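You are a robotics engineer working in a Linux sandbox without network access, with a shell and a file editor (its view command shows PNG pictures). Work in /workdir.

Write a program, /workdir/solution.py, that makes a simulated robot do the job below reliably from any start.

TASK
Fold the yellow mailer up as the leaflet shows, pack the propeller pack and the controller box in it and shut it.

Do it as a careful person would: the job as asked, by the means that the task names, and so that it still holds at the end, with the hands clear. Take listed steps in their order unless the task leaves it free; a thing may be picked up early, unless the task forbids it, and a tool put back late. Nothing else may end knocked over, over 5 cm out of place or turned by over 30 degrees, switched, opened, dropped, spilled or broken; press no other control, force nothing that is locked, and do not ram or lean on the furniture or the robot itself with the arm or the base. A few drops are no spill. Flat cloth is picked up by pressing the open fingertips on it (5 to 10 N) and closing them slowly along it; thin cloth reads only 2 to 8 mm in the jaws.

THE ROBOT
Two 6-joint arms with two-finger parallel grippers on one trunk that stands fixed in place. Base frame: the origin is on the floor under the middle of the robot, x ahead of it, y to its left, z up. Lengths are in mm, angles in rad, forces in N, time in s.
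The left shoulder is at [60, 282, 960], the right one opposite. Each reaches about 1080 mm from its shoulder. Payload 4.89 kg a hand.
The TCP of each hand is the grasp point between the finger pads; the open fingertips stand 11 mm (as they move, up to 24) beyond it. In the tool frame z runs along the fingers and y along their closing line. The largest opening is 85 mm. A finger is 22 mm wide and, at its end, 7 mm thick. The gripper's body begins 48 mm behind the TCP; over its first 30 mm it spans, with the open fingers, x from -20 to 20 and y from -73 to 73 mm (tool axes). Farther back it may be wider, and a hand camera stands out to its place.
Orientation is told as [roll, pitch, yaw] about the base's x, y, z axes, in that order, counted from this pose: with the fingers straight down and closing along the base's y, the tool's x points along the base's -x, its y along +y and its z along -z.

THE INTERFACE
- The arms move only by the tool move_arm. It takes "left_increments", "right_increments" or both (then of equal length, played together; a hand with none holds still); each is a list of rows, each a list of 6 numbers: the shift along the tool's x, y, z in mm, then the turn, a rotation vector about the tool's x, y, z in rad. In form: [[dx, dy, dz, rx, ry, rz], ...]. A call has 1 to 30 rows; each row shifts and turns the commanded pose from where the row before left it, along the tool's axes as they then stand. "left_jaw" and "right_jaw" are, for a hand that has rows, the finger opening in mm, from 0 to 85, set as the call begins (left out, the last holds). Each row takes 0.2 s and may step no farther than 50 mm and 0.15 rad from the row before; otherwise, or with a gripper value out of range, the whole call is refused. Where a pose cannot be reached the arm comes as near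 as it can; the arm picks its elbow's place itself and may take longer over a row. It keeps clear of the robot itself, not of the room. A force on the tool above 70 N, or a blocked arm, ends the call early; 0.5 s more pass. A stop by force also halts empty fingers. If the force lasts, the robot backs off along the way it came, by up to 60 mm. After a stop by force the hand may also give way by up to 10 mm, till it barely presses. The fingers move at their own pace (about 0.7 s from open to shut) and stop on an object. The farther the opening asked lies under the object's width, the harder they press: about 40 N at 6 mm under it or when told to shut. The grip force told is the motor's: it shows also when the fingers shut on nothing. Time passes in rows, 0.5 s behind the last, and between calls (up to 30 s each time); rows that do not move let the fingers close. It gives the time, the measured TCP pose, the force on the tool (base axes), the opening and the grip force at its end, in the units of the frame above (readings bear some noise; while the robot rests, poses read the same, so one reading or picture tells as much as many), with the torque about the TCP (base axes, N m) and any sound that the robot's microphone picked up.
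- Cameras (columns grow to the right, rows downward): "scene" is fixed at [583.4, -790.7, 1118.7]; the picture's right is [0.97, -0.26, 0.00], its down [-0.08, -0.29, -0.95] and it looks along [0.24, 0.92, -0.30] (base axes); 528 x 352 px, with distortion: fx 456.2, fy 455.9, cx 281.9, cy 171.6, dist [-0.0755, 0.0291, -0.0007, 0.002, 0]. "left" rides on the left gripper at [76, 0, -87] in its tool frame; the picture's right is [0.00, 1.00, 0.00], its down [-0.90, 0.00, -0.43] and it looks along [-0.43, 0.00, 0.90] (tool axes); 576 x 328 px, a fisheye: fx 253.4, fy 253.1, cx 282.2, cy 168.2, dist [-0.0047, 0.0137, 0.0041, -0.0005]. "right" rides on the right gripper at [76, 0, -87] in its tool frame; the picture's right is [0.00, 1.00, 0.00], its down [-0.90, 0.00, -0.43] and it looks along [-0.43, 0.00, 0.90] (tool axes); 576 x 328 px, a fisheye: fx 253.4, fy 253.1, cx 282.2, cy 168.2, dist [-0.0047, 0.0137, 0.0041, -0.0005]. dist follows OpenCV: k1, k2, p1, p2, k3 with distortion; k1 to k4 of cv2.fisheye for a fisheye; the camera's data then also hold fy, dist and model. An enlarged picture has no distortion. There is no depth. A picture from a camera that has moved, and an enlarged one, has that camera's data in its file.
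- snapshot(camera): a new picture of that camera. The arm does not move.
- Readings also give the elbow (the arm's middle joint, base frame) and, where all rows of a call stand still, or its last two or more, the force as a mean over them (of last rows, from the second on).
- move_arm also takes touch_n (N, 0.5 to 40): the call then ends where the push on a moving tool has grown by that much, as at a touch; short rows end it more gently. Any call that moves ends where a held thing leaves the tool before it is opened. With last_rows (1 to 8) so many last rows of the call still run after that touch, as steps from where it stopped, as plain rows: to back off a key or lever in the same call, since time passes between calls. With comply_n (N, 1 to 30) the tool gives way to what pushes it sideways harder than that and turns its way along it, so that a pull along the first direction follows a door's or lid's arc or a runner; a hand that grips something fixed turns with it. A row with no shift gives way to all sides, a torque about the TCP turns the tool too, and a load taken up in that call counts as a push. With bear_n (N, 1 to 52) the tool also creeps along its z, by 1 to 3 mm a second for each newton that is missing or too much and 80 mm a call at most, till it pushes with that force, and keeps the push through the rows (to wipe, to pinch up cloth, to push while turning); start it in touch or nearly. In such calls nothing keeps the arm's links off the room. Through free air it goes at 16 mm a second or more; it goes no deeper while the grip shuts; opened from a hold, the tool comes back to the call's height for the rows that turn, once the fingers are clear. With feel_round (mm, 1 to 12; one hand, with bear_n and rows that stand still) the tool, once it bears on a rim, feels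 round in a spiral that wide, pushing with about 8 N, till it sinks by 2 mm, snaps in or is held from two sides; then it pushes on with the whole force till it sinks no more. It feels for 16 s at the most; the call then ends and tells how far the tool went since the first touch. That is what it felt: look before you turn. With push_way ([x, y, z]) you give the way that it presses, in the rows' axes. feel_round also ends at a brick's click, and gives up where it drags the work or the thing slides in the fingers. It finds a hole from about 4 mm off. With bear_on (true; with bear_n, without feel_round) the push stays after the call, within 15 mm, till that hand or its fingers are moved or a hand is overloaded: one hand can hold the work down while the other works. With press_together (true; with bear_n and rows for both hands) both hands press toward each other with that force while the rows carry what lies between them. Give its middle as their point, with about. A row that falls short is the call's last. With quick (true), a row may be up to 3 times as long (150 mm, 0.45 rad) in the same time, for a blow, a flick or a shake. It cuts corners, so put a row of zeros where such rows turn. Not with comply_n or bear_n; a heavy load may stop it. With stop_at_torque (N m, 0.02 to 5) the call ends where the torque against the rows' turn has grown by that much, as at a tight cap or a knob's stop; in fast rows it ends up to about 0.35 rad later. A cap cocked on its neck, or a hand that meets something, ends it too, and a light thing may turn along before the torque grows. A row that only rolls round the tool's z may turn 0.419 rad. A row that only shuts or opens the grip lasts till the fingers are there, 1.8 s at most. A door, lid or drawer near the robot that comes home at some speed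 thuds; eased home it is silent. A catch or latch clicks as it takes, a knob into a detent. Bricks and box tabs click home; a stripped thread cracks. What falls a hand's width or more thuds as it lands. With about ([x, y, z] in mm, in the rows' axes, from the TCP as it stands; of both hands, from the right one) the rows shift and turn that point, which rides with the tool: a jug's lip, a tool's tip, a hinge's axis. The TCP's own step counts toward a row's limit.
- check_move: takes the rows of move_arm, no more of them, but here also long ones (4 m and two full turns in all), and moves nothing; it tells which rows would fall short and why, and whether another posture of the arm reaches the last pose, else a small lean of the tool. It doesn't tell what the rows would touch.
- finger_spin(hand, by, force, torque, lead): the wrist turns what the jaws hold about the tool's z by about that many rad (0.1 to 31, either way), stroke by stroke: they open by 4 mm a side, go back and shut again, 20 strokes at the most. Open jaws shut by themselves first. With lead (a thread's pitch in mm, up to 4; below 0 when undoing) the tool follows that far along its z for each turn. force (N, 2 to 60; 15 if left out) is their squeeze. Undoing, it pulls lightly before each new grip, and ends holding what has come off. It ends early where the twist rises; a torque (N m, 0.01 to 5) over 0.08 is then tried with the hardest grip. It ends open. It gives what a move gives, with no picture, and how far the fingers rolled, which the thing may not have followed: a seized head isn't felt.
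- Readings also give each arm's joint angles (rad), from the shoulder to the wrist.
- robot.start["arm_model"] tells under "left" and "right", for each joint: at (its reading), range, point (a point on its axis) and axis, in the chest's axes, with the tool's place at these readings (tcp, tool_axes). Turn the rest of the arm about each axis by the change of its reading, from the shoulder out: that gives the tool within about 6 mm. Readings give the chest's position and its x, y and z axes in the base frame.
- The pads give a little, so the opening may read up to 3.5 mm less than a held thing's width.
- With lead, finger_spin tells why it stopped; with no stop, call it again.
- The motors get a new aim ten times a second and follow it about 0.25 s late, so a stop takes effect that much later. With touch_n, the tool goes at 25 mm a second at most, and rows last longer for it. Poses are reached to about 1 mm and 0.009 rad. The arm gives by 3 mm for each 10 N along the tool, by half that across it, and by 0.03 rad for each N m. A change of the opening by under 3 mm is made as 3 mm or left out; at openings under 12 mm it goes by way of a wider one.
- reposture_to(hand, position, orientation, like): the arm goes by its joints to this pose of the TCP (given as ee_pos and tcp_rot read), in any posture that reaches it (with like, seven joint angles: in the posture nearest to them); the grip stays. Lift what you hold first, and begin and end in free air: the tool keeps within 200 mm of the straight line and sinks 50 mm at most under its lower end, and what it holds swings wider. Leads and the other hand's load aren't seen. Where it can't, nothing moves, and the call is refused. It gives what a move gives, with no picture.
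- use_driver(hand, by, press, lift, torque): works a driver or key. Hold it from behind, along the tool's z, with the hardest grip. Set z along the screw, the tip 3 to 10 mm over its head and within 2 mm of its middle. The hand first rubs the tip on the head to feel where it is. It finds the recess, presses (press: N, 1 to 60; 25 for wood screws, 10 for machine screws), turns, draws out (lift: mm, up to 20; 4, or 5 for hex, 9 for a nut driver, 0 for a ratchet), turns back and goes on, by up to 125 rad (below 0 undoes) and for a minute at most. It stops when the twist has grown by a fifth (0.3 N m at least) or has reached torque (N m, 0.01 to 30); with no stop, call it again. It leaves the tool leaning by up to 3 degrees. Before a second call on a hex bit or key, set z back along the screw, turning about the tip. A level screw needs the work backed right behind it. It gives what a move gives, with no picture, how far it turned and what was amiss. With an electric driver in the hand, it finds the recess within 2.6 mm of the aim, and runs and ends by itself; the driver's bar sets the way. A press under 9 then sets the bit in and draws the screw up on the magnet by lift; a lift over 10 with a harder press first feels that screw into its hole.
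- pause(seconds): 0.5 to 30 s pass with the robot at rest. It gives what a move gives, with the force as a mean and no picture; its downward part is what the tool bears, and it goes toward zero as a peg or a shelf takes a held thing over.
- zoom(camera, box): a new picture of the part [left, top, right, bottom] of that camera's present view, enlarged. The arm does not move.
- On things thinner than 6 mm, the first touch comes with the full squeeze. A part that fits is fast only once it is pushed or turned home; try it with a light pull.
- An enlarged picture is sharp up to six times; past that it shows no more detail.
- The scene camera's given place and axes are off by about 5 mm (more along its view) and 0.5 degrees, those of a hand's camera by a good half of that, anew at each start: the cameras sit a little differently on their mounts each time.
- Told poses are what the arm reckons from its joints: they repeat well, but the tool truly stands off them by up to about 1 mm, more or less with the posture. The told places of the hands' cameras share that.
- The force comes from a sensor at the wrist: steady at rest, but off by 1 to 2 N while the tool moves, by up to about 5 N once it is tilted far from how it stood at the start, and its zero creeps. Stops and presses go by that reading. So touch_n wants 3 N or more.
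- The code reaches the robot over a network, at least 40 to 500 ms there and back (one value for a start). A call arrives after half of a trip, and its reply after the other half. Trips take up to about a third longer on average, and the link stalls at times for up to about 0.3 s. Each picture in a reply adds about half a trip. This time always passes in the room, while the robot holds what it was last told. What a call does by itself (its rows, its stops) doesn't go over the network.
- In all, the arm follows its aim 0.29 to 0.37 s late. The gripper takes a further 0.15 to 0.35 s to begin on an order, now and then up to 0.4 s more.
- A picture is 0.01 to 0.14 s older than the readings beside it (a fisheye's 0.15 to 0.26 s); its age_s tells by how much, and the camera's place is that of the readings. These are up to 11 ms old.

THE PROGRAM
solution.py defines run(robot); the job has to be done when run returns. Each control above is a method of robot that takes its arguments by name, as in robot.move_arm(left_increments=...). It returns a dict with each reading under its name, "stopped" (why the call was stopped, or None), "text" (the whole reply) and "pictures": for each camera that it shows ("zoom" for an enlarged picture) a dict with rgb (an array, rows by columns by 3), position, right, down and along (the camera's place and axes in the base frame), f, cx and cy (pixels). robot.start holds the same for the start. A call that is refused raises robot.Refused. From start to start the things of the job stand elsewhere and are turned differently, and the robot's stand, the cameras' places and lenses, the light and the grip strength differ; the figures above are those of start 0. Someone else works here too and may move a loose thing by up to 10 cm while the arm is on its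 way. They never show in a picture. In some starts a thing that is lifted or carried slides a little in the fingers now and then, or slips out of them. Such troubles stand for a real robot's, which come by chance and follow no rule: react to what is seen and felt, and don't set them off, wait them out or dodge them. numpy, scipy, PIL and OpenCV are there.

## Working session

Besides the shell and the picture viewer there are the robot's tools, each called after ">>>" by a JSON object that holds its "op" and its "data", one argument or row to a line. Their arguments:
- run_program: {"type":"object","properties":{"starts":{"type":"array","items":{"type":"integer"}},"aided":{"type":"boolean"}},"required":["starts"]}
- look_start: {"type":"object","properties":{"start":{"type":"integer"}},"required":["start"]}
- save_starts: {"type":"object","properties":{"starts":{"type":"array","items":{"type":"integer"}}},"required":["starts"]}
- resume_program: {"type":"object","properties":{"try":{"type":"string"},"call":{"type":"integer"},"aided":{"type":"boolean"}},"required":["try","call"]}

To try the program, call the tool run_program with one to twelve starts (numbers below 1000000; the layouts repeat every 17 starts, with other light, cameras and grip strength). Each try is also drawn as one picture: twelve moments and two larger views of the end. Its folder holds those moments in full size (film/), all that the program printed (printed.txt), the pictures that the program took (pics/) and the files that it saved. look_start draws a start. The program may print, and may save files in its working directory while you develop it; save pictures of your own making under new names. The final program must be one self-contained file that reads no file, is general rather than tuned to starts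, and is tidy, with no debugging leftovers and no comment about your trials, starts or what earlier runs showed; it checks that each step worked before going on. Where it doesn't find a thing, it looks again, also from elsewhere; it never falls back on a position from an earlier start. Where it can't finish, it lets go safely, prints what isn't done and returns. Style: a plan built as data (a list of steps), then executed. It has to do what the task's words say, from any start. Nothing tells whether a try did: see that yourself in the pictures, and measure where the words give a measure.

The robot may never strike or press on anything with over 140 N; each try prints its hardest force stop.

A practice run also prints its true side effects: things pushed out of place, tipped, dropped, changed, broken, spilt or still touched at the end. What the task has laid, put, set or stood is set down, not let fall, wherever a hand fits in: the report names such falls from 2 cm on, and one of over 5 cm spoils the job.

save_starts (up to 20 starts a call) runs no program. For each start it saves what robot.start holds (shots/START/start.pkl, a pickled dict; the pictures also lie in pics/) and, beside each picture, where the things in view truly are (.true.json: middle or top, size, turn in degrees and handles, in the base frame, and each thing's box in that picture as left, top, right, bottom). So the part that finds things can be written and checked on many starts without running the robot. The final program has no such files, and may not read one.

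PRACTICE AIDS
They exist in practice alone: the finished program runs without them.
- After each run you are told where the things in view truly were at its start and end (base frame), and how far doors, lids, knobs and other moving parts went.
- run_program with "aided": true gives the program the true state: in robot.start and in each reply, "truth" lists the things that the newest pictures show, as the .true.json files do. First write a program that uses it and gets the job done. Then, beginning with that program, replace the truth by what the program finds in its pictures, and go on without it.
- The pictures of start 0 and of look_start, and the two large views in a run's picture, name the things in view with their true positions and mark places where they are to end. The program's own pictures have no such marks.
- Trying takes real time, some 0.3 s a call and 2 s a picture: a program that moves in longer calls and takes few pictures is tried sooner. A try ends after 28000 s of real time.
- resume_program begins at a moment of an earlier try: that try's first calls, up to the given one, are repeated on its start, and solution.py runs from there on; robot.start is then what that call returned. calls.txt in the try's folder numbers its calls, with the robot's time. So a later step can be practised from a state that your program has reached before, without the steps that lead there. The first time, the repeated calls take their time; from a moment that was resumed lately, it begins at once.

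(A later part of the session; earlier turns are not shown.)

>>> {"op": "run_program", "data": {
  "starts": [34,35,36,38,39,42,43,45,47,48,50],
  "aided": true
}}

```text
start 34: the program ran to its end; ended at 892 s after 364 calls; force stops 0; side effects: none; picture: runs/056_start34/film.png
truly, at the start (base frame, mm): yellow mailer middle [730.0, -10.0, 752.0], turned -122.0 degrees; propeller pack middle [948.0, 307.0, 758.0], turned 28.0 degrees; yellow mailer inside top [733.0, -12.0, 753.0], turned -122.0 degrees; controller box middle [778.0, -283.0, 759.0], turned 90.0 degrees; yellow mailer right inner wall middle [629.0, -170.0, 752.0], turned to -0.0 degrees (shut 90.0, open 0.0); yellow mailer right wall top middle [647.0, -141.0, 752.0], turned to -0.0 degrees (shut 90.0, open 0.0); yellow mailer right back ear middle [741.0, -144.0, 752.0], turned to -0.0 degrees (shut 90.0, open 0.0); yellow mailer right outer wall middle [666.0, -111.0, 752.0], turned to 0.0 degrees (shut 90.0, open 0.0); yellow mailer right lid wing middle [815.0, -182.0, 752.0], turned to -0.0 degrees (shut 90.0, open 0.0); yellow mailer right front ear middle [603.0, -57.0, 752.0], turned to -0.0 degrees (shut 90.0, open 0.0); yellow mailer back wall middle [800.0, -54.0, 752.0], turned to -0.0 degrees (shut 90.0, open 0.0); yellow mailer lid middle [869.0, -97.0, 752.0], turned to -0.0 degrees (shut 90.0, open 0.0); red plug middle [651.0, -503.0, 757.0], turned 0.0 degrees; yellow mailer front wall middle [660.0, 34.0, 752.0], turned to -0.0 degrees (shut 90.0, open 0.0); yellow mailer left front ear middle [718.0, 125.0, 752.0], turned to -0.0 degrees (shut 90.0, open 0.0); yellow plug middle [714.0, -510.0, 756.0], turned 0.0 degrees
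truly, at the end (base frame, mm): yellow mailer middle [682.0, -9.0, 751.0], turned -89.0 degrees; propeller pack middle [677.0, -8.0, 779.0], turned -90.0 degrees; yellow mailer inside top [686.0, -9.0, 753.0], turned -89.0 degrees; controller box middle [687.0, -9.0, 762.0], turned -178.0 degrees; yellow mailer right wall top middle [683.0, -94.0, 814.0], turned to 92.1 degrees (shut 90.0, open 0.0); yellow mailer right lid wing middle [685.0, -86.0, 789.0], turned to 89.7 degrees (shut 90.0, open 0.0); yellow mailer right outer wall middle [684.0, -97.0, 783.0], turned to 89.6 degrees (shut 90.0, open 0.0); yellow mailer right inner wall middle [683.0, -90.0, 784.0], turned to 87.2 degrees (shut 90.0, open 0.0); yellow mailer lid middle [682.0, -9.0, 812.0], turned to 91.4 degrees (shut 90.0, open 0.0); yellow mailer left wall top middle [680.0, 76.0, 814.0], turned to 93.0 degrees (shut 90.0, open 0.0); yellow mailer front wall middle [630.0, -10.0, 783.0], turned to 89.2 degrees (shut 90.0, open 0.0); yellow mailer tuck flap middle [633.0, -10.0, 782.0], turned to 88.2 degrees (shut 90.0, open 0.0)
truly, parts that move: yellow mailer right inner wall turns from 90 (shut) to 0 (open) degrees: -0 at the start, -0 to 109.7 on the way, 87.2 at the end; yellow mailer right wall top turns from 90 (shut) to 0 (open) degrees: -0 at the start, -0 to 99.3 on the way, 92.1 at the end; yellow mailer right back ear turns from 90 (shut) to 0 (open) degrees: -0 at the start, -55.4 to 152.4 on the way, 89.5 at the end; yellow mailer right outer wall turns from 90 (shut) to 0 (open) degrees: 0 at the start, 0 to 90.4 on the way, 89.6 at the end; yellow mailer right lid wing turns from 90 (shut) to 0 (open) degrees: -0 at the start, -0 to 161.7 on the way, 89.7 at the end; yellow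 mailer right front ear turns from 90 (shut) to 0 (open) degrees: -0 at the start, -24.9 to 168.2 on the way, 89.4 at the end; yellow mailer back wall turns from 90 (shut) to 0 (open) degrees: -0 at the start, -0.2 to 154.1 on the way, 91.2 at the end; yellow mailer lid turns from 90 (shut) to 0 (open) degrees: -0 at the start, -46.6 to 91.5 on the way, 91.4 at the end

start 35: the program ran to its end; ended at 812 s after 327 calls; force stops 0; side effects: none; picture: runs/056_start35/film.png
truly, at the start (base frame, mm): yellow mailer middle [807.0, 186.0, 752.0], turned -152.0 degrees; propeller pack middle [815.0, 440.0, 758.0], turned 110.0 degrees; yellow mailer inside top [809.0, 182.0, 753.0], turned -152.0 degrees; controller box middle [677.0, -147.0, 759.0], turned -51.0 degrees; yellow mailer right front ear middle [674.0, 208.0, 752.0], turned to -0.0 degrees (shut 90.0, open 0.0); yellow mailer front wall middle [768.0, 259.0, 752.0], turned to -0.0 degrees (shut 90.0, open 0.0); yellow mailer right inner wall middle [640.0, 98.0, 752.0], turned to -0.0 degrees (shut 90.0, open 0.0); red plug middle [651.0, -403.0, 757.0], turned 0.0 degrees; yellow mailer right lid wing middle [794.0, -6.0, 752.0], turned to -0.0 degrees (shut 90.0, open 0.0); yellow mailer right wall top middle [670.0, 114.0, 752.0], turned to -0.0 degrees (shut 90.0, open 0.0); yellow mailer right outer wall middle [701.0, 130.0, 752.0], turned to 0.0 degrees (shut 90.0, open 0.0); yellow mailer right back ear middle [749.0, 64.0, 752.0], turned to -0.0 degrees (shut 90.0, open 0.0); yellow plug middle [714.0, -410.0, 756.0], turned 0.0 degrees; yellow mailer left front ear middle [864.0, 308.0, 752.0], turned to -0.0 degrees (shut 90.0, open 0.0)
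truly, at the end (base frame, mm): yellow mailer middle [677.0, -6.0, 751.0], turned -86.0 degrees; propeller pack middle [671.0, -4.0, 779.0], turned 93.0 degrees; yellow mailer inside top [681.0, -6.0, 753.0], turned -86.0 degrees; controller box middle [680.0, -9.0, 762.0], turned 4.0 degrees; yellow mailer right wall top middle [682.0, -91.0, 814.0], turned to 92.7 degrees (shut 90.0, open 0.0); yellow mailer right lid wing middle [683.0, -83.0, 789.0], turned to 91.3 degrees (shut 90.0, open 0.0); yellow mailer right outer wall middle [682.0, -95.0, 783.0], turned to 89.6 degrees (shut 90.0, open 0.0); yellow mailer right inner wall middle [682.0, -88.0, 784.0], turned to 86.6 degrees (shut 90.0, open 0.0); yellow mailer lid middle [677.0, -6.0, 813.0], turned to 91.1 degrees (shut 90.0, open 0.0); yellow mailer left wall top middle [671.0, 79.0, 814.0], turned to 92.4 degrees (shut 90.0, open 0.0); yellow mailer front wall middle [625.0, -10.0, 783.0], turned to 89.2 degrees (shut 90.0, open 0.0); yellow mailer tuck flap middle [628.0, -10.0, 783.0], turned to 88.5 degrees (shut 90.0, open 0.0)
truly, parts that move: yellow mailer right front ear turns from 90 (shut) to 0 (open) degrees: -0 at the start, -26.5 to 171.6 on the way, 89.4 at the end; yellow mailer front wall turns from 90 (shut) to 0 (open) degrees: -0 at the start, -2.8 to 145.9 on the way, 89.2 at the end; yellow mailer right inner wall turns from 90 (shut) to 0 (open) degrees: -0 at the start, -0 to 99.3 on the way, 86.6 at the end; yellow mailer right lid wing turns from 90 (shut) to 0 (open) degrees: -0 at the start, -0 to 163.4 on the way, 91.3 at the end; yellow mailer right wall top turns from 90 (shut) to 0 (open) degrees: -0 at the start, -0 to 97.9 on the way, 92.7 at the end; yellow mailer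 right outer wall turns from 90 (shut) to 0 (open) degrees: 0 at the start, 0 to 90.6 on the way, 89.6 at the end; yellow mailer right back ear turns from 90 (shut) to 0 (open) degrees: -0 at the start, -57 to 149.6 on the way, 89.5 at the end; yellow mailer left front ear turns from 90 (shut) to 0 (open) degrees: -0 at the start, -26.5 to 155.1 on the way, 89.4 at the end

start 36: the program ran to its end; ended at 892 s after 335 calls; force stops 0; side effects: none; picture: runs/056_start36/film.png
truly, at the start (base frame, mm): yellow mailer middle [797.0, -49.0, 752.0], turned -2.0 degrees; propeller pack middle [733.0, 333.0, 758.0], turned -6.0 degrees; yellow mailer inside top [798.0, -45.0, 753.0], turned -2.0 degrees; controller box middle [862.0, -325.0, 759.0], turned -41.0 degrees; yellow mailer left lid wing middle [704.0, 119.0, 752.0], turned to -0.0 degrees (shut 90.0, open 0.0); yellow mailer left back ear middle [693.0, 37.0, 752.0], turned to -0.0 degrees (shut 90.0, open 0.0); yellow mailer left inner wall middle [609.0, -42.0, 752.0], turned to -0.0 degrees (shut 90.0, open 0.0); red plug middle [651.0, -453.0, 757.0], turned 0.0 degrees; yellow mailer left wall top middle [643.0, -43.0, 752.0], turned to -0.0 degrees (shut 90.0, open 0.0); yellow mailer left outer wall middle [678.0, -44.0, 752.0], turned to -0.0 degrees (shut 90.0, open 0.0); yellow mailer tuck flap middle [807.0, 193.0, 752.0], turned to 0.0 degrees (shut 90.0, open 0.0); yellow mailer lid middle [804.0, 115.0, 752.0], turned to 0.0 degrees (shut 90.0, open 0.0); yellow plug middle [714.0, -460.0, 756.0], turned 0.0 degrees; yellow mailer back wall middle [801.0, 34.0, 752.0], turned to -0.1 degrees (shut 90.0, open 0.0)
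truly, at the end (base frame, mm): yellow mailer middle [685.0, -9.0, 751.0], turned -89.0 degrees; propeller pack middle [679.0, -8.0, 779.0], turned -91.0 degrees; yellow mailer inside top [689.0, -9.0, 753.0], turned -89.0 degrees; controller box middle [689.0, -11.0, 762.0], turned 1.0 degrees; yellow mailer right wall top middle [686.0, -95.0, 814.0], turned to 91.4 degrees (shut 90.0, open 0.0); yellow mailer right lid wing middle [681.0, -86.0, 813.0], turned to 90.5 degrees (shut 90.0, open 0.0); yellow mailer tuck flap middle [640.0, -10.0, 827.0], turned to 105.4 degrees (shut 90.0, open 0.0); yellow mailer lid middle [689.0, -9.0, 835.0], turned to 65.2 degrees (shut 90.0, open 0.0); yellow mailer right outer wall middle [686.0, -98.0, 783.0], turned to 89.6 degrees (shut 90.0, open 0.0); yellow mailer right inner wall middle [686.0, -91.0, 784.0], turned to 87.9 degrees (shut 90.0, open 0.0); yellow mailer left wall top middle [683.0, 76.0, 814.0], turned to 92.8 degrees (shut 90.0, open 0.0); yellow mailer left lid wing middle [679.0, 68.0, 813.0], turned to 90.0 degrees (shut 90.0, open 0.0); yellow mailer front wall middle [633.0, -10.0, 783.0], turned to 89.2 degrees (shut 90.0, open 0.0)
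truly, parts that move: yellow mailer left lid wing turns from 90 (shut) to 0 (open) degrees: -0 at the start, -0 to 161.7 on the way, 90 at the end; yellow mailer left back ear turns from 90 (shut) to 0 (open) degrees: -0 at the start, -57.9 to 151 on the way, 89.5 at the end; yellow mailer left inner wall turns from 90 (shut) to 0 (open) degrees: -0 at the start, -0 to 109.1 on the way, 86.6 at the end; yellow mailer left wall top turns from 90 (shut) to 0 (open) degrees: -0 at the start, -0 to 99.4 on the way, 92.8 at the end; yellow mailer left outer wall turns from 90 (shut) to 0 (open) degrees: -0 at the start, -0.1 to 90.4 on the way, 89.6 at the end; yellow mailer tuck flap turns from 90 (shut) to 0 (open) degrees: 0 at the start, 0 to 157.4 on the way, 105.4 at the end; yellow mailer lid turns from 90 (shut) to 0 (open) degrees: 0 at the start, -49 to 91.5 on the way, 65.2 at the end; yellow mailer back wall turns from 90 (shut) to 0 (open) degrees: -0.1 at the start, -0.2 to 154.8 on the way, 91.1 at the end

start 38: the program ran to its end; ended at 424 s after 152 calls; force stops 0; side effects: none; picture: runs/056_start38/film.png
truly, at the start (base frame, mm): yellow mailer middle [805.0, -47.0, 752.0], turned 29.0 degrees; propeller pack middle [788.0, 425.0, 758.0], turned 176.0 degrees; yellow mailer inside top [803.0, -44.0, 753.0], turned 29.0 degrees; controller box middle [818.0, -273.0, 759.0], turned -76.0 degrees; yellow mailer tuck flap middle [687.0, 165.0, 751.0], turned to 0.0 degrees (shut 90.0, open 0.0); yellow mailer left inner wall middle [639.0, -139.0, 752.0], turned to -0.0 degrees (shut 90.0, open 0.0); red plug middle [651.0, -453.0, 757.0], turned 0.0 degrees; yellow mailer left wall top middle [669.0, -122.0, 752.0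], turned to -0.0 degrees (shut 90.0, open 0.0); yellow mailer left lid wing middle [638.0, 48.0, 752.0], turned to -0.0 degrees (shut 90.0, open 0.0); yellow mailer lid middle [725.0, 97.0, 752.0], turned to -0.0 degrees (shut 90.0, open 0.0); yellow mailer left outer wall middle [700.0, -105.0, 752.0], turned to 0.0 degrees (shut 90.0, open 0.0); yellow mailer left front ear middle [750.0, -171.0, 752.0], turned to -0.0 degrees (shut 90.0, open 0.0); yellow plug middle [714.0, -460.0, 756.0], turned 0.0 degrees; yellow mailer right lid wing middle [813.0, 145.0, 752.0], turned to -0.0 degrees (shut 90.0, open 0.0); yellow mailer left back ear middle [671.0, -28.0, 752.0], turned to -0.0 degrees (shut 90.0, open 0.0)
truly, at the end (base frame, mm): yellow mailer middle [764.0, 125.0, 751.0], turned -92.0 degrees; propeller pack middle [788.0, 425.0, 758.0], turned 176.0 degrees; yellow mailer inside top [768.0, 125.0, 753.0], turned -92.0 degrees; controller box middle [795.0, -380.0, 759.0], turned 0.0 degrees; yellow mailer front wall middle [682.0, 127.0, 752.0], turned to 0.0 degrees (shut 90.0, open 0.0); yellow mailer left front ear middle [686.0, 235.0, 752.0], turned to 1.1 degrees (shut 90.0, open 0.0); yellow mailer left outer wall middle [768.0, 245.0, 752.0], turned to 0.0 degrees (shut 90.0, open 0.0); yellow mailer right front ear middle [680.0, 20.0, 752.0], turned to 1.1 degrees (shut 90.0, open 0.0); yellow mailer back wall middle [845.0, 123.0, 765.0], turned to 24.5 degrees (shut 90.0, open 0.0); yellow mailer lid middle [844.0, 123.0, 818.0], turned to 102.0 degrees (shut 90.0, open 0.0); yellow mailer right outer wall middle [761.0, 5.0, 752.0], turned to 0.0 degrees (shut 90.0, open 0.0); yellow mailer left wall top middle [769.0, 280.0, 752.0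], turned to 0.0 degrees (shut 90.0, open 0.0); yellow mailer tuck flap middle [835.0, 123.0, 877.0], turned to -84.1 degrees (shut 90.0, open 0.0); yellow mailer left back ear middle [846.0, 231.0, 764.0], turned to 0.5 degrees (shut 90.0, open 0.0); yellow mailer left lid wing middle [859.0, 216.0, 827.0], turned to -45.0 degrees (shut 90.0, open 0.0); yellow mailer right back ear middle [840.0, 16.0, 764.0], turned to 0.6 degrees (shut 90.0, open 0.0)
truly, parts that move: yellow mailer tuck flap turns from 90 (shut) to 0 (open) degrees: 0 at the start, -140 to 0 on the way, -84.1 at the end; yellow mailer left inner wall turns from 90 (shut) to 0 (open) degrees: -0 at the start, -0 to -0 on the way, -0 at the end; yellow mailer left wall top turns from 90 (shut) to 0 (open) degrees: -0 at the start, -0 to -0 on the way, 0 at the end; yellow mailer left lid wing turns from 90 (shut) to 0 (open) degrees: -0 at the start, -78.2 to 1 on the way, -45 at the end; yellow mailer lid turns from 90 (shut) to 0 (open) degrees: -0 at the start, -0.4 to 164.6 on the way, 102 at the end; yellow mailer left outer wall turns from 90 (shut) to 0 (open) degrees: 0 at the start, -0.1 to 0.6 on the way, 0 at the end; yellow mailer left front ear turns from 90 (shut) to 0 (open) degrees: -0 at the start, -0 to 1.3 on the way, 1.1 at the end; yellow mailer right lid wing turns from 90 (shut) to 0 (open) degrees: -0 at the start, -77.7 to -0 on the way, -44.4 at the end

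start 39: the program ran to its end; ended at 774 s after 326 calls; force stops 0; side effects: none; picture: runs/056_start39/film.png
truly, at the start (base frame, mm): yellow mailer middle [747.0, -32.0, 751.0], turned -101.0 degrees; propeller pack middle [825.0, 320.0, 758.0], turned 44.0 degrees; yellow mailer inside top [751.0, -33.0, 753.0], turned -101.0 degrees; controller box middle [760.0, -348.0, 759.0], turned -101.0 degrees; yellow mailer left inner wall middle [784.0, 153.0, 751.0], turned to -0.0 degrees (shut 90.0, open 0.0); yellow mailer left wall top middle [777.0, 119.0, 751.0], turned to -0.0 degrees (shut 90.0, open 0.0); yellow mailer left front ear middle [688.0, 89.0, 751.0], turned to -0.0 degrees (shut 90.0, open 0.0); yellow mailer left outer wall middle [770.0, 85.0, 751.0], turned to -0.0 degrees (shut 90.0, open 0.0); yellow mailer right front ear middle [645.0, -122.0, 751.0], turned to -0.0 degrees (shut 90.0, open 0.0); yellow mailer right inner wall middle [709.0, -218.0, 751.0], turned to -0.0 degrees (shut 90.0, open 0.0); yellow mailer right wall top middle [716.0, -184.0, 751.0], turned to -0.0 degrees (shut 90.0, open 0.0); yellow mailer left back ear middle [848.0, 57.0, 751.0], turned to 0.0 degrees (shut 90.0, open 0.0); yellow mailer right outer wall middle [723.0, -150.0, 751.0], turned to -0.0 degrees (shut 90.0, open 0.0); yellow mailer front wall middle [666.0, -16.0, 751.0], turned to 0.0 degrees (shut 90.0, open 0.0); yellow mailer right back ear middle [805.0, -154.0, 751.0], turned to 0.0 degrees (shut 90.0, open 0.0); yellow mailer left lid wing middle [927.0, 33.0, 751.0], turned to 0.0 degrees (shut 90.0, open 0.0)
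truly, at the end (base frame, mm): yellow mailer middle [684.0, -7.0, 751.0], turned -89.0 degrees; propeller pack middle [678.0, -9.0, 779.0], turned -89.0 degrees; yellow mailer inside top [688.0, -7.0, 753.0], turned -89.0 degrees; controller box middle [691.0, -6.0, 762.0], turned -177.0 degrees; yellow mailer right wall top middle [686.0, -92.0, 814.0], turned to 92.4 degrees (shut 90.0, open 0.0); yellow mailer right lid wing middle [688.0, -84.0, 789.0], turned to 89.4 degrees (shut 90.0, open 0.0); yellow mailer right outer wall middle [686.0, -96.0, 783.0], turned to 89.6 degrees (shut 90.0, open 0.0); yellow mailer right inner wall middle [686.0, -89.0, 784.0], turned to 86.9 degrees (shut 90.0, open 0.0); yellow mailer lid middle [684.0, -7.0, 812.0], turned to 91.4 degrees (shut 90.0, open 0.0); yellow mailer left wall top middle [682.0, 78.0, 814.0], turned to 93.4 degrees (shut 90.0, open 0.0); yellow mailer front wall middle [632.0, -9.0, 783.0], turned to 89.2 degrees (shut 90.0, open 0.0); yellow mailer tuck flap middle [635.0, -9.0, 782.0], turned to 88.2 degrees (shut 90.0, open 0.0)
truly, parts that move: yellow mailer left inner wall turns from 90 (shut) to 0 (open) degrees: -0 at the start, -0 to 99.2 on the way, 85.9 at the end; yellow mailer left wall top turns from 90 (shut) to 0 (open) degrees: -0 at the start, -0 to 99.6 on the way, 93.4 at the end; yellow mailer left front ear turns from 90 (shut) to 0 (open) degrees: -0 at the start, -26.2 to 161.8 on the way, 89.4 at the end; yellow mailer left outer wall turns from 90 (shut) to 0 (open) degrees: -0 at the start, -0.2 to 90.4 on the way, 89.6 at the end; yellow mailer right front ear turns from 90 (shut) to 0 (open) degrees: -0 at the start, -26.2 to 163.2 on the way, 89.4 at the end; yellow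 mailer right inner wall turns from 90 (shut) to 0 (open) degrees: -0 at the start, -0 to 110.4 on the way, 86.9 at the end; yellow mailer right wall top turns from 90 (shut) to 0 (open) degrees: -0 at the start, -0 to 99.4 on the way, 92.4 at the end; yellow mailer left back ear turns from 90 (shut) to 0 (open) degrees: 0 at the start, -53.1 to 156 on the way, 89.5 at the end

start 42: the program ran to its end; ended at 321 s after 119 calls; force stops 1, the hardest at 72 N; side effects: mailer is still touched; mailer flap is still touched; mailer left dust is still touched; picture: runs/056_start42/film.png
truly, at the start (base frame, mm): yellow mailer middle [721.0, 57.0, 751.0], turned -77.0 degrees; propeller pack middle [772.0, 348.0, 758.0], turned -11.0 degrees; yellow mailer inside top [725.0, 58.0, 753.0], turned -77.0 degrees; controller box middle [910.0, -124.0, 759.0], turned -168.0 degrees; yellow mailer left inner wall middle [678.0, 241.0, 751.0], turned to -0.0 degrees (shut 90.0, open 0.0); yellow mailer left wall top middle [686.0, 208.0, 751.0], turned to -0.0 degrees (shut 90.0, open 0.0); yellow mailer left front ear middle [617.0, 143.0, 751.0], turned to -0.0 degrees (shut 90.0, open 0.0); yellow mailer left outer wall middle [694.0, 174.0, 751.0], turned to -0.0 degrees (shut 90.0, open 0.0); yellow mailer right front ear middle [666.0, -66.0, 751.0], turned to -0.0 degrees (shut 90.0, open 0.0); yellow mailer right inner wall middle [764.0, -127.0, 751.0], turned to -0.0 degrees (shut 90.0, open 0.0); yellow mailer right wall top middle [756.0, -94.0, 751.0], turned to -0.0 degrees (shut 90.0, open 0.0); yellow mailer right outer wall middle [748.0, -60.0, 751.0], turned to -0.0 degrees (shut 90.0, open 0.0); yellow mailer front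 wall middle [640.0, 38.0, 751.0], turned to 0.0 degrees (shut 90.0, open 0.0); yellow mailer left back ear middle [776.0, 180.0, 751.0], turned to 0.0 degrees (shut 90.0, open 0.0); red plug middle [651.0, -403.0, 757.0], turned 0.0 degrees; yellow mailer right back ear middle [825.0, -29.0, 751.0], turned to 0.0 degrees (shut 90.0, open 0.0)
truly, at the end (base frame, mm): yellow mailer middle [749.0, 128.0, 751.0], turned -77.0 degrees; propeller pack middle [817.0, 353.0, 758.0], turned -9.0 degrees; yellow mailer inside top [753.0, 129.0, 753.0], turned -77.0 degrees; controller box middle [800.0, -380.0, 759.0], turned -180.0 degrees; yellow mailer left lid wing middle [765.0, 193.0, 795.0], turned to -140.0 degrees (shut 90.0, open 0.0); yellow mailer tuck flap middle [732.0, 124.0, 783.0], turned to -95.4 degrees (shut 90.0, open 0.0); yellow mailer front wall middle [669.0, 109.0, 752.0], turned to 0.6 degrees (shut 90.0, open 0.0); yellow mailer left back ear middle [788.0, 247.0, 778.0], turned to 1.0 degrees (shut 90.0, open 0.0); yellow mailer lid middle [786.0, 136.0, 782.0], turned to 147.5 degrees (shut 90.0, open 0.0); yellow mailer left outer wall middle [722.0, 245.0, 752.0], turned to 0.5 degrees (shut 90.0, open 0.0); yellow mailer back wall middle [814.0, 143.0, 780.0], turned to 62.2 degrees (shut 90.0, open 0.0); yellow mailer left front ear middle [645.0, 214.0, 752.0], turned to 1.2 degrees (shut 90.0, open 0.0); yellow mailer left wall top middle [714.0, 279.0, 752.0], turned to 0.1 degrees (shut 90.0, open 0.0); yellow mailer right lid wing middle [799.0, 44.0, 797.0], turned to -46.0 degrees (shut 90.0, open 0.0); yellow mailer right front ear middle [694.0, 5.0, 752.0], turned to 1.1 degrees (shut 90.0, open 0.0); yellow mailer left inner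 wall middle [706.0, 312.0, 753.0], turned to 0.0 degrees (shut 90.0, open 0.0)
truly, parts that move: yellow mailer left inner wall turns from 90 (shut) to 0 (open) degrees: -0 at the start, -0 to -0 on the way, 0 at the end; yellow mailer left wall top turns from 90 (shut) to 0 (open) degrees: -0 at the start, -0 to 0.1 on the way, 0.1 at the end; yellow mailer left front ear turns from 90 (shut) to 0 (open) degrees: -0 at the start, -0 to 1.3 on the way, 1.2 at the end; yellow mailer left outer wall turns from 90 (shut) to 0 (open) degrees: -0 at the start, -0.1 to 0.7 on the way, 0.5 at the end; yellow mailer right front ear turns from 90 (shut) to 0 (open) degrees: -0 at the start, -0 to 1.3 on the way, 1.1 at the end; yellow mailer right inner wall turns from 90 (shut) to 0 (open) degrees: -0 at the start, -0 to -0 on the way, -0 at the end; yellow mailer right wall top turns from 90 (shut) to 0 (open) degrees: -0 at the start, -0 to 0.1 on the way, 0 at the end; yellow mailer right outer wall turns from 90 (shut) to 0 (open) degrees: -0 at the start, -0 to 0.5 on the way, 0.5 at the end

start 43: the program ran to its end; ended at 786 s after 322 calls; force stops 0; side effects: mailer front is still touched; picture: runs/056_start43/film.png
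truly, at the start (base frame, mm): yellow mailer middle [738.0, -72.0, 752.0], turned -106.0 degrees; propeller pack middle [775.0, 363.0, 758.0], turned 57.0 degrees; yellow mailer inside top [742.0, -73.0, 753.0], turned -106.0 degrees; controller box middle [945.0, -361.0, 759.0], turned -73.0 degrees; yellow mailer left front ear middle [688.0, 54.0, 752.0], turned to -0.0 degrees (shut 90.0, open 0.0); yellow mailer left inner wall middle [789.0, 110.0, 752.0], turned to -0.0 degrees (shut 90.0, open 0.0); yellow mailer left wall top middle [780.0, 78.0, 752.0], turned to -0.0 degrees (shut 90.0, open 0.0); yellow mailer left outer wall middle [770.0, 44.0, 752.0], turned to 0.0 degrees (shut 90.0, open 0.0); yellow mailer front wall middle [658.0, -49.0, 752.0], turned to -0.0 degrees (shut 90.0, open 0.0); red plug middle [651.0, -503.0, 757.0], turned 0.0 degrees
truly, at the end (base frame, mm): yellow mailer middle [676.0, -8.0, 751.0], turned -88.0 degrees; propeller pack middle [670.0, -7.0, 779.0], turned -88.0 degrees; yellow mailer inside top [680.0, -8.0, 753.0], turned -88.0 degrees; controller box middle [681.0, -9.0, 762.0], turned 3.0 degrees; yellow mailer tuck flap middle [768.0, -5.0, 934.0], turned to -21.4 degrees (shut 90.0, open 0.0); yellow mailer front wall middle [624.0, -10.0, 783.0], turned to 90.1 degrees (shut 90.0, open 0.0); yellow mailer left wall top middle [673.0, 77.0, 814.0], turned to 91.9 degrees (shut 90.0, open 0.0); yellow mailer left inner wall middle [673.0, 74.0, 784.0], turned to 87.5 degrees (shut 90.0, open 0.0); yellow mailer left outer wall middle [673.0, 81.0, 783.0], turned to 89.6 degrees (shut 90.0, open 0.0); yellow mailer left back ear middle [701.0, 78.0, 781.0], turned to 89.5 degrees (shut 90.0, open 0.0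); yellow mailer lid middle [739.0, -6.0, 863.0], turned to -14.8 degrees (shut 90.0, open 0.0); yellow mailer back wall middle [727.0, -6.0, 783.0], turned to 90.5 degrees (shut 90.0, open 0.0); yellow mailer right lid wing middle [742.0, -106.0, 863.0], turned to 0.0 degrees (shut 90.0, open 0.0); yellow mailer left lid wing middle [735.0, 94.0, 863.0], turned to 1.4 degrees (shut 90.0, open 0.0); yellow mailer right wall top middle [679.0, -93.0, 814.0], turned to 92.9 degrees (shut 90.0, open 0.0); yellow mailer right inner wall middle [678.0, -89.0, 784.0], turned to 86.4 degrees (shut 90.0, open 0.0)
truly, parts that move: yellow mailer left front ear turns from 90 (shut) to 0 (open) degrees: -0 at the start, -25.4 to 160.2 on the way, 89.5 at the end; yellow mailer left inner wall turns from 90 (shut) to 0 (open) degrees: -0 at the start, -0 to 110 on the way, 87.5 at the end; yellow mailer left wall top turns from 90 (shut) to 0 (open) degrees: -0 at the start, -0 to 99.6 on the way, 91.9 at the end; yellow mailer left outer wall turns from 90 (shut) to 0 (open) degrees: 0 at the start, -0.2 to 90.4 on the way, 89.6 at the end; yellow mailer front wall turns from 90 (shut) to 0 (open) degrees: -0 at the start, -2.8 to 145.6 on the way, 90.1 at the end; yellow mailer right front ear turns from 90 (shut) to 0 (open) degrees: -0 at the start, -25.4 to 159.2 on the way, 89.5 at the end; yellow mailer right wall top turns from 90 (shut) to 0 (open) degrees: -0 at the start, -0 to 98.5 on the way, 92.9 at the end; yellow mailer right inner wall turns from 90 (shut) to 0 (open) degrees: -0 at the start, -0 to 98.9 on the way, 86.4 at the end

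start 45: the program ran to its end; ended at 951 s after 374 calls; force stops 0; side effects: none; picture: runs/056_start45/film.png
truly, at the start (base frame, mm): yellow mailer middle [746.0, 37.0, 751.0], turned -101.0 degrees; propeller pack middle [776.0, 390.0, 758.0], turned 93.0 degrees; yellow mailer inside top [750.0, 36.0, 753.0], turned -101.0 degrees; controller box middle [761.0, -263.0, 759.0], turned -169.0 degrees; yellow mailer right front ear middle [645.0, -52.0, 751.0], turned to -0.0 degrees (shut 90.0, open 0.0); yellow mailer right inner wall middle [709.0, -148.0, 751.0], turned to -0.0 degrees (shut 90.0, open 0.0); yellow mailer right wall top middle [715.0, -115.0, 751.0], turned to -0.0 degrees (shut 90.0, open 0.0); yellow mailer right outer wall middle [722.0, -80.0, 751.0], turned to -0.0 degrees (shut 90.0, open 0.0); yellow mailer front wall middle [665.0, 54.0, 751.0], turned to 0.0 degrees (shut 90.0, open 0.0); yellow mailer right back ear middle [805.0, -85.0, 751.0], turned to 0.0 degrees (shut 90.0, open 0.0); yellow mailer left front ear middle [688.0, 159.0, 751.0], turned to -0.0 degrees (shut 90.0, open 0.0); yellow mailer back wall middle [828.0, 21.0, 751.0], turned to -0.0 degrees (shut 90.0, open 0.0); red plug middle [651.0, -452.0, 757.0], turned 0.0 degrees; yellow mailer right lid wing middle [887.0, -94.0, 751.0], turned to 0.0 degrees (shut 90.0, open 0.0); yellow mailer left wall top middle [777.0, 189.0, 751.0], turned to -0.0 degrees (shut 90.0, open 0.0); yellow mailer left outer wall middle [770.0, 155.0, 751.0], turned to -0.0 degrees (shut 90.0, open 0.0)
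truly, at the end (base frame, mm): yellow mailer middle [676.0, -13.0, 751.0], turned -89.0 degrees; propeller pack middle [670.0, -12.0, 779.0], turned -90.0 degrees; yellow mailer inside top [680.0, -13.0, 753.0], turned -89.0 degrees; controller box middle [682.0, -13.0, 762.0], turned -178.0 degrees; yellow mailer right wall top middle [677.0, -98.0, 814.0], turned to 92.6 degrees (shut 90.0, open 0.0); yellow mailer right lid wing middle [678.0, -89.0, 789.0], turned to 92.3 degrees (shut 90.0, open 0.0); yellow mailer right outer wall middle [677.0, -101.0, 783.0], turned to 89.6 degrees (shut 90.0, open 0.0); yellow mailer right inner wall middle [677.0, -94.0, 784.0], turned to 86.8 degrees (shut 90.0, open 0.0); yellow mailer lid middle [676.0, -13.0, 812.0], turned to 91.2 degrees (shut 90.0, open 0.0); yellow mailer left wall top middle [675.0, 73.0, 814.0], turned to 92.4 degrees (shut 90.0, open 0.0); yellow mailer front wall middle [624.0, -13.0, 783.0], turned to 89.2 degrees (shut 90.0, open 0.0); yellow mailer tuck flap middle [627.0, -13.0, 782.0], turned to 88.4 degrees (shut 90.0, open 0.0)
truly, parts that move: yellow mailer right front ear turns from 90 (shut) to 0 (open) degrees: -0 at the start, -27.1 to 161.9 on the way, 89.4 at the end; yellow mailer right inner wall turns from 90 (shut) to 0 (open) degrees: -0 at the start, -0 to 110.1 on the way, 86.8 at the end; yellow mailer right wall top turns from 90 (shut) to 0 (open) degrees: -0 at the start, -0 to 99.3 on the way, 92.6 at the end; yellow mailer right outer wall turns from 90 (shut) to 0 (open) degrees: -0 at the start, -0.4 to 90.4 on the way, 89.6 at the end; yellow mailer front wall turns from 90 (shut) to 0 (open) degrees: 0 at the start, -2.8 to 146.1 on the way, 89.2 at the end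; yellow mailer right back ear turns from 90 (shut) to 0 (open) degrees: 0 at the start, -58.8 to 155 on the way, 89.5 at the end; yellow mailer left front ear turns from 90 (shut) to 0 (open) degrees: -0 at the start, -27.1 to 163.9 on the way, 89.4 at the end; yellow mailer back wall turns from 90 (shut) to 0 (open) degrees: -0 at the start, -0.2 to 155.1 on the way, 91.2 at the end

start 47: the program ran to its end; ended at 779 s after 325 calls; force stops 0; side effects: none; picture: runs/056_start47/film.png
truly, at the start (base frame, mm): yellow mailer middle [755.0, 24.0, 752.0], turned -87.0 degrees; propeller pack middle [701.0, 290.0, 758.0], turned -156.0 degrees; yellow mailer inside top [759.0, 24.0, 753.0], turned -87.0 degrees; controller box middle [881.0, -240.0, 759.0], turned 103.0 degrees; yellow mailer left inner wall middle [745.0, 212.0, 752.0], turned to -0.0 degrees (shut 90.0, open 0.0); yellow mailer left wall top middle [747.0, 178.0, 752.0], turned to -0.0 degrees (shut 90.0, open 0.0); yellow mailer left front ear middle [668.0, 127.0, 752.0], turned to -0.0 degrees (shut 90.0, open 0.0); yellow mailer right front ear middle [680.0, -88.0, 752.0], turned to -0.0 degrees (shut 90.0, open 0.0); yellow mailer left outer wall middle [749.0, 144.0, 752.0], turned to 0.0 degrees (shut 90.0, open 0.0); yellow mailer right inner wall middle [766.0, -165.0, 752.0], turned to -0.0 degrees (shut 90.0, open 0.0); yellow mailer right wall top middle [764.0, -131.0, 752.0], turned to -0.0 degrees (shut 90.0, open 0.0); yellow mailer right outer wall middle [762.0, -96.0, 752.0], turned to 0.0 degrees (shut 90.0, open 0.0); yellow mailer left back ear middle [831.0, 136.0, 752.0], turned to -0.0 degrees (shut 90.0, open 0.0); yellow mailer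 front wall middle [673.0, 19.0, 752.0], turned to -0.0 degrees (shut 90.0, open 0.0); yellow mailer right back ear middle [843.0, -79.0, 752.0], turned to -0.0 degrees (shut 90.0, open 0.0); yellow mailer left lid wing middle [914.0, 133.0, 752.0], turned to -0.0 degrees (shut 90.0, open 0.0)
truly, at the end (base frame, mm): yellow mailer middle [681.0, -11.0, 751.0], turned -88.0 degrees; propeller pack middle [675.0, -11.0, 779.0], turned 91.0 degrees; yellow mailer inside top [685.0, -11.0, 753.0], turned -88.0 degrees; controller box middle [684.0, -12.0, 762.0], turned -177.0 degrees; yellow mailer right wall top middle [684.0, -96.0, 814.0], turned to 92.6 degrees (shut 90.0, open 0.0); yellow mailer right lid wing middle [685.0, -87.0, 789.0], turned to 91.6 degrees (shut 90.0, open 0.0); yellow mailer right outer wall middle [684.0, -100.0, 783.0], turned to 89.6 degrees (shut 90.0, open 0.0); yellow mailer right inner wall middle [684.0, -92.0, 784.0], turned to 86.7 degrees (shut 90.0, open 0.0); yellow mailer lid middle [681.0, -11.0, 812.0], turned to 91.2 degrees (shut 90.0, open 0.0); yellow mailer left wall top middle [678.0, 74.0, 814.0], turned to 91.9 degrees (shut 90.0, open 0.0); yellow mailer front wall middle [629.0, -13.0, 783.0], turned to 89.2 degrees (shut 90.0, open 0.0); yellow mailer tuck flap middle [632.0, -13.0, 782.0], turned to 88.4 degrees (shut 90.0, open 0.0)
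truly, parts that move: yellow mailer left inner wall turns from 90 (shut) to 0 (open) degrees: -0 at the start, -0 to 109.6 on the way, 87.4 at the end; yellow mailer left wall top turns from 90 (shut) to 0 (open) degrees: -0 at the start, -0 to 99.4 on the way, 91.9 at the end; yellow mailer left front ear turns from 90 (shut) to 0 (open) degrees: -0 at the start, -21.4 to 162.6 on the way, 89.4 at the end; yellow mailer right front ear turns from 90 (shut) to 0 (open) degrees: -0 at the start, -21.4 to 162.6 on the way, 89.4 at the end; yellow mailer left outer wall turns from 90 (shut) to 0 (open) degrees: 0 at the start, -0.1 to 90.4 on the way, 89.6 at the end; yellow mailer right inner wall turns from 90 (shut) to 0 (open) degrees: -0 at the start, -0 to 109.6 on the way, 86.7 at the end; yellow mailer right wall top turns from 90 (shut) to 0 (open) degrees: -0 at the start, -0 to 99.4 on the way, 92.6 at the end; yellow mailer right outer wall turns from 90 (shut) to 0 (open) degrees: 0 at the start, 0 to 90.4 on the way, 89.6 at the end

start 48: the program ran to its end; ended at 790 s after 333 calls; force stops 0; side effects: none; picture: runs/056_start48/film.png
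truly, at the start (base frame, mm): yellow mailer middle [767.0, -111.0, 752.0], turned -44.0 degrees; propeller pack middle [804.0, 217.0, 758.0], turned 44.0 degrees; yellow mailer inside top [769.0, -108.0, 753.0], turned -44.0 degrees; controller box middle [769.0, -357.0, 759.0], turned -15.0 degrees; yellow mailer left inner wall middle [630.0, 19.0, 752.0], turned to -0.0 degrees (shut 90.0, open 0.0); yellow mailer left lid wing middle [808.0, 77.0, 752.0], turned to -0.0 degrees (shut 90.0, open 0.0); yellow mailer left back ear middle [745.0, 22.0, 752.0], turned to -0.0 degrees (shut 90.0, open 0.0); yellow mailer front wall middle [709.0, -171.0, 752.0], turned to -0.0 degrees (shut 90.0, open 0.0); yellow mailer right front ear middle [788.0, -245.0, 752.0], turned to -0.0 degrees (shut 90.0, open 0.0); yellow mailer left wall top middle [655.0, -4.0, 752.0], turned to -0.0 degrees (shut 90.0, open 0.0); red plug middle [652.0, -502.0, 757.0], turned 0.0 degrees; yellow mailer left outer wall middle [680.0, -28.0, 752.0], turned to 0.0 degrees (shut 90.0, open 0.0); yellow plug middle [715.0, -510.0, 756.0], turned 0.0 degrees; yellow mailer left front ear middle [633.0, -96.0, 752.0], turned to -0.0 degrees (shut 90.0, open 0.0); yellow mailer right outer wall middle [853.0, -194.0, 752.0], turned to 0.0 degrees (shut 90.0, open 0.0); yellow mailer right wall top middle [879.0, -218.0, 752.0], turned to -0.0 degrees (shut 90.0, open 0.0)
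truly, at the end (base frame, mm): yellow mailer middle [680.0, -7.0, 751.0], turned -89.0 degrees; propeller pack middle [675.0, -5.0, 779.0], turned -90.0 degrees; yellow mailer inside top [684.0, -7.0, 753.0], turned -89.0 degrees; controller box middle [685.0, -7.0, 762.0], turned 1.0 degrees; yellow mailer right wall top middle [681.0, -92.0, 814.0], turned to 92.7 degrees (shut 90.0, open 0.0); yellow mailer right lid wing middle [683.0, -84.0, 789.0], turned to 89.7 degrees (shut 90.0, open 0.0); yellow mailer right outer wall middle [681.0, -95.0, 783.0], turned to 89.6 degrees (shut 90.0, open 0.0); yellow mailer right inner wall middle [681.0, -88.0, 784.0], turned to 86.6 degrees (shut 90.0, open 0.0); yellow mailer lid middle [681.0, -7.0, 812.0], turned to 91.3 degrees (shut 90.0, open 0.0); yellow mailer left wall top middle [679.0, 79.0, 814.0], turned to 92.6 degrees (shut 90.0, open 0.0); yellow mailer front wall middle [628.0, -7.0, 783.0], turned to 89.2 degrees (shut 90.0, open 0.0); yellow mailer tuck flap middle [631.0, -7.0, 782.0], turned to 88.3 degrees (shut 90.0, open 0.0)
truly, parts that move: yellow mailer left inner wall turns from 90 (shut) to 0 (open) degrees: -0 at the start, -0 to 109.8 on the way, 86.8 at the end; yellow mailer left lid wing turns from 90 (shut) to 0 (open) degrees: -0 at the start, -0 to 163.4 on the way, 90.3 at the end; yellow mailer left back ear turns from 90 (shut) to 0 (open) degrees: -0 at the start, -59.2 to 151.1 on the way, 89.5 at the end; yellow mailer front wall turns from 90 (shut) to 0 (open) degrees: -0 at the start, -2.7 to 145.2 on the way, 89.2 at the end; yellow mailer right front ear turns from 90 (shut) to 0 (open) degrees: -0 at the start, -24.4 to 156.8 on the way, 89.4 at the end; yellow mailer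 left wall top turns from 90 (shut) to 0 (open) degrees: -0 at the start, -0 to 99.6 on the way, 92.6 at the end; yellow mailer left outer wall turns from 90 (shut) to 0 (open) degrees: 0 at the start, 0 to 90.4 on the way, 89.6 at the end; yellow mailer left front ear turns from 90 (shut) to 0 (open) degrees: -0 at the start, -24.4 to 162.8 on the way, 89.4 at the end

start 50: the program ran to its end; ended at 856 s after 323 calls; force stops 0; side effects: none; picture: runs/056_start50/film.png
truly, at the start (base frame, mm): yellow mailer middle [751.0, 65.0, 752.0], turned -72.0 degrees; propeller pack middle [899.0, 332.0, 758.0], turned -142.0 degrees; yellow mailer inside top [755.0, 66.0, 753.0], turned -72.0 degrees; controller box middle [888.0, -271.0, 759.0], turned -124.0 degrees; yellow mailer left inner wall middle [693.0, 244.0, 752.0], turned to -0.0 degrees (shut 90.0, open 0.0); yellow mailer left wall top middle [703.0, 212.0, 752.0], turned to -0.0 degrees (shut 90.0, open 0.0); yellow mailer left outer wall middle [714.0, 179.0, 752.0], turned to 0.0 degrees (shut 90.0, open 0.0); yellow mailer left front ear middle [640.0, 142.0, 752.0], turned to -0.0 degrees (shut 90.0, open 0.0); yellow mailer left back ear middle [796.0, 192.0, 752.0], turned to -0.0 degrees (shut 90.0, open 0.0); red plug middle [651.0, -453.0, 757.0], turned 0.0 degrees; yellow mailer left lid wing middle [877.0, 211.0, 752.0], turned to -0.0 degrees (shut 90.0, open 0.0); yellow mailer front wall middle [673.0, 39.0, 752.0], turned to -0.0 degrees (shut 90.0, open 0.0); yellow mailer back wall middle [830.0, 91.0, 752.0], turned to -0.0 degrees (shut 90.0, open 0.0); yellow plug middle [714.0, -460.0, 756.0], turned 0.0 degrees; yellow mailer lid middle [908.0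, 116.0, 752.0], turned to -0.0 degrees (shut 90.0, open 0.0)
truly, at the end (base frame, mm): yellow mailer middle [676.0, -11.0, 751.0], turned -90.0 degrees; propeller pack middle [669.0, -14.0, 779.0], turned 89.0 degrees; yellow mailer inside top [680.0, -11.0, 753.0], turned -90.0 degrees; controller box middle [680.0, -16.0, 762.0], turned -179.0 degrees; yellow mailer right wall top middle [676.0, -97.0, 814.0], turned to 92.4 degrees (shut 90.0, open 0.0); yellow mailer right lid wing middle [672.0, -89.0, 810.0], turned to 89.9 degrees (shut 90.0, open 0.0); yellow mailer lid middle [679.0, -11.0, 831.0], turned to 69.0 degrees (shut 90.0, open 0.0); yellow mailer tuck flap middle [630.0, -12.0, 820.0], turned to 104.2 degrees (shut 90.0, open 0.0); yellow mailer right outer wall middle [676.0, -100.0, 783.0], turned to 89.6 degrees (shut 90.0, open 0.0); yellow mailer right inner wall middle [676.0, -93.0, 784.0], turned to 87.0 degrees (shut 90.0, open 0.0); yellow mailer left wall top middle [676.0, 74.0, 814.0], turned to 92.2 degrees (shut 90.0, open 0.0); yellow mailer front wall middle [624.0, -12.0, 783.0], turned to 89.2 degrees (shut 90.0, open 0.0); yellow mailer left lid wing middle [671.0, 66.0, 810.0], turned to 89.9 degrees (shut 90.0, open 0.0)
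truly, parts that move: yellow mailer left inner wall turns from 90 (shut) to 0 (open) degrees: -0 at the start, -0 to 109.6 on the way, 87.1 at the end; yellow mailer left wall top turns from 90 (shut) to 0 (open) degrees: -0 at the start, -0 to 99.6 on the way, 92.2 at the end; yellow mailer left outer wall turns from 90 (shut) to 0 (open) degrees: 0 at the start, 0 to 90.4 on the way, 89.6 at the end; yellow mailer left front ear turns from 90 (shut) to 0 (open) degrees: -0 at the start, -25.7 to 158.1 on the way, 89.4 at the end; yellow mailer left back ear turns from 90 (shut) to 0 (open) degrees: -0 at the start, -61.2 to 156.5 on the way, 89.5 at the end; yellow mailer left lid wing turns from 90 (shut) to 0 (open) degrees: -0 at the start, -0 to 160.7 on the way, 89.9 at the end; yellow mailer front wall turns from 90 (shut) to 0 (open) degrees: -0 at the start, -2.7 to 145.7 on the way, 89.2 at the end; yellow mailer back wall turns from 90 (shut) to 0 (open) degrees: -0 at the start, -0.2 to 155.8 on the way, 91.1 at the end
```

```bash
cd /workdir; for s in 38 42; do echo "== $s"; sed -n '/^\[3\]/,$p' runs/056_start$s/log.txt | cut -c1-190 | head -36; done
```

```text
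== 38
[3] @21 align
    found blank [751.4 -15.8] -4 err [-0.6  0.2 -0.1] 2 views
    found blank [728.8 -14.3] 323 err [-1.2  0.7 -0.3] 2 views
    found blank [682.7 -14.3] 280 err [-2.3  0.7 -0.4] 2 views
    found blank [669.  -11.5] 270 err [-2.   0.5 -0.2] 2 views
[4] @45 survey
    found blank [669.  -11.8] 270 err [-2.   0.2 -0.1] 6 views
    found edge 598.0
    found controller box [ 795.7 -378.6] 361 err [0.7 1.4 0.5] 6 views
    found propeller pack [786.2 424.4] 176 err [-1.8 -0.6 -0.1] 6 views
[5] @54 park blue
[6] @54 park green
[7] @54 align
[8] @54 back_wall
    #69 saw BW=141 LID=-85 | BW=30 LID=86 TF=-54 box [668.0, -31.0] -104.0 tilt 0 err [-0.5  1.3  0.2]
  TROUBLE the back wall stands at 141 degrees, the lid stands at -85 degrees
    dbg BW=30 LID=86 TF=-54 box [668.0, -31.0] -104.0 tilt 0 err [-0.5  1.3  0.2] [array([-121.5,  -79.3,  269.8]), array([-11.9, -31. ,  13.4])]
    #82 saw BW=38 LID=66 | BW=30 LID=86 TF=-54 box [668.0, -31.0] -104.0 tilt 0 err [-2.   1.4  0.1]
  TROUBLE the blank is not to be seen
    dbg BW=31 LID=85 TF=-54 box [671.0, -11.0] -88.0 tilt 0 err [ -5.  -18.6 -15.9] [array([-287.4,   86.2,  300.7]), array([ 39.8, 171.5, 300.9])]
    #112 saw BW=18 LID=85 | BW=31 LID=85 TF=-54 box [671.0, -11.0] -88.0 tilt 0 err [-2.5  1.2  0.3]
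    #127 saw BW=4 LID=99 | BW=25 LID=102 RW=-44 TF=-80 box [750.0, 146.0] -70.0 tilt 0 err [-1.3 -0.2  0. ]
  TROUBLE the back wall stands at 4 degrees, the lid stands at 99 degrees
    dbg BW=25 LID=102 RW=-44 TF=-80 box [750.0, 146.0] -70.0 tilt 0 err [-1.3 -0.2  0. ] [array([  -9.7, -140.8,  269.4]), array([ 108.9, -154.8,   15.7])]
    #136 saw BW=52 LID=49 | BW=25 LID=102 LW=-45 RW=-44 TF=-80 box [750.0, 146.0] -70.0 tilt 0 err [-0.4  0.9  0.4]
    #151 saw BW=52 LID=49 | BW=24 LID=102 LW=-45 TF=-84 box [764.0, 125.0] -92.0 tilt 0 err [-14.4  21.9  22.4]
  TROUBLE the mailer does not look as it should
    dbg BW=24 LID=102 LW=-45 TF=-84 box [764.0, 125.0] -92.0 tilt 0 err [-14.4  21.9  22.4] [array([-159.4,  -91.9,  310.2]), array([ -0.4, -27.9,  14.7])]
FAILED the mailer does not look as it should
== 42
[3] @21 align
    found blank [667.4 -11.4] 268 err [-0.6 -0.4 -0.3] 2 views
[4] @27 survey
    found blank [667.3 -11.8] 268 err [-0.7 -0.8 -0.3] 6 views
    found edge 599.2
    found controller box [ 800.8 -380.4] 180 err [ 0.8 -0.4 -0.3] 6 views
    found propeller pack [771.9 347. ] 350 err [-0.1 -1.   0.5] 6 views
[5] @36 park blue
[6] @36 park green
[7] @36 align
[8] @36 back_wall
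    #51 saw BW=142 LID=-86 | BW=31 LID=86 TF=-53 box [666.0, -29.0] -107.0 tilt 0 err [-0.1 -0.3  0.7]
  TROUBLE the back wall stands at 142 degrees, the lid stands at -86 degrees
    dbg BW=31 LID=86 TF=-53 box [666.0, -29.0] -107.0 tilt 0 err [-0.1 -0.3  0.7] [array([-121.6,  -80.4,  270.3]), array([-10.9, -31.3,  11.8])]
    #60 saw BW=35 LID=67 | BW=31 LID=86 TF=-53 box [666.0, -29.0] -107.0 tilt 0 err [-2.1 -0.5  0.4]
  TROUBLE the blank is not to be seen
    dbg BW=31 LID=85 TF=-53 box [672.0, -9.0] -87.0 tilt 0 err [ -8.1 -20.5 -19.6] [array([-293.3,   75.2,  300.1]), array([ 31.1, 173.1, 300.4])]
    #90 saw BW=-13 LID=110 | BW=31 LID=85 TF=-53 box [672.0, -9.0] -87.0 tilt 0 err [-5.2 -1.8 -1.3]
    #105 saw BW=16 LID=88 | BW=24 LID=101 RW=-44 TF=-81 box [741.0, 152.0] -65.0 tilt 0 err [-0.8 -0.6  0.2]
  TROUBLE the back wall stands at 16 degrees, the lid stands at 88 degrees
    dbg BW=24 LID=101 RW=-44 TF=-81 box [741.0, 152.0] -65.0 tilt 0 err [-0.8 -0.6  0.2] [array([ -14.4, -133.7,  270.4]), array([ 103.6, -161.1,   14. ])]
    #114 saw BW=45 LID=56 | BW=24 LID=101 LW=-45 RW=-44 TF=-81 box [741.0, 152.0] -65.0 tilt 0 err [0.  0.1 0.4]
      #118 back_wall:769 stops so far: 1, the hardest at 72 N stopped in row 8 (left hand): the force on the tool passed its limit at 72 N (the readings are from after the 
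  TROUBLE stopped in row 8 (left hand): the force on the tool passed its limit at 72 N (the readings are from after the stop); the commanded pose is now the measured one
    dbg BW=62 LID=148 LW=-140 RW=-46 TF=-95 box [749.0, 128.0] -77.0 tilt 0 err [-8.  24.1 12.4] [array([-27.4,  17.4,  47.5]), array([  4. , -27.1,   7.5])]
FAILED stopped in row 8 (left hand): the force on the tool passed its limit at 72 N (the readings are from after the stop); the commanded pose is now the measured one
```

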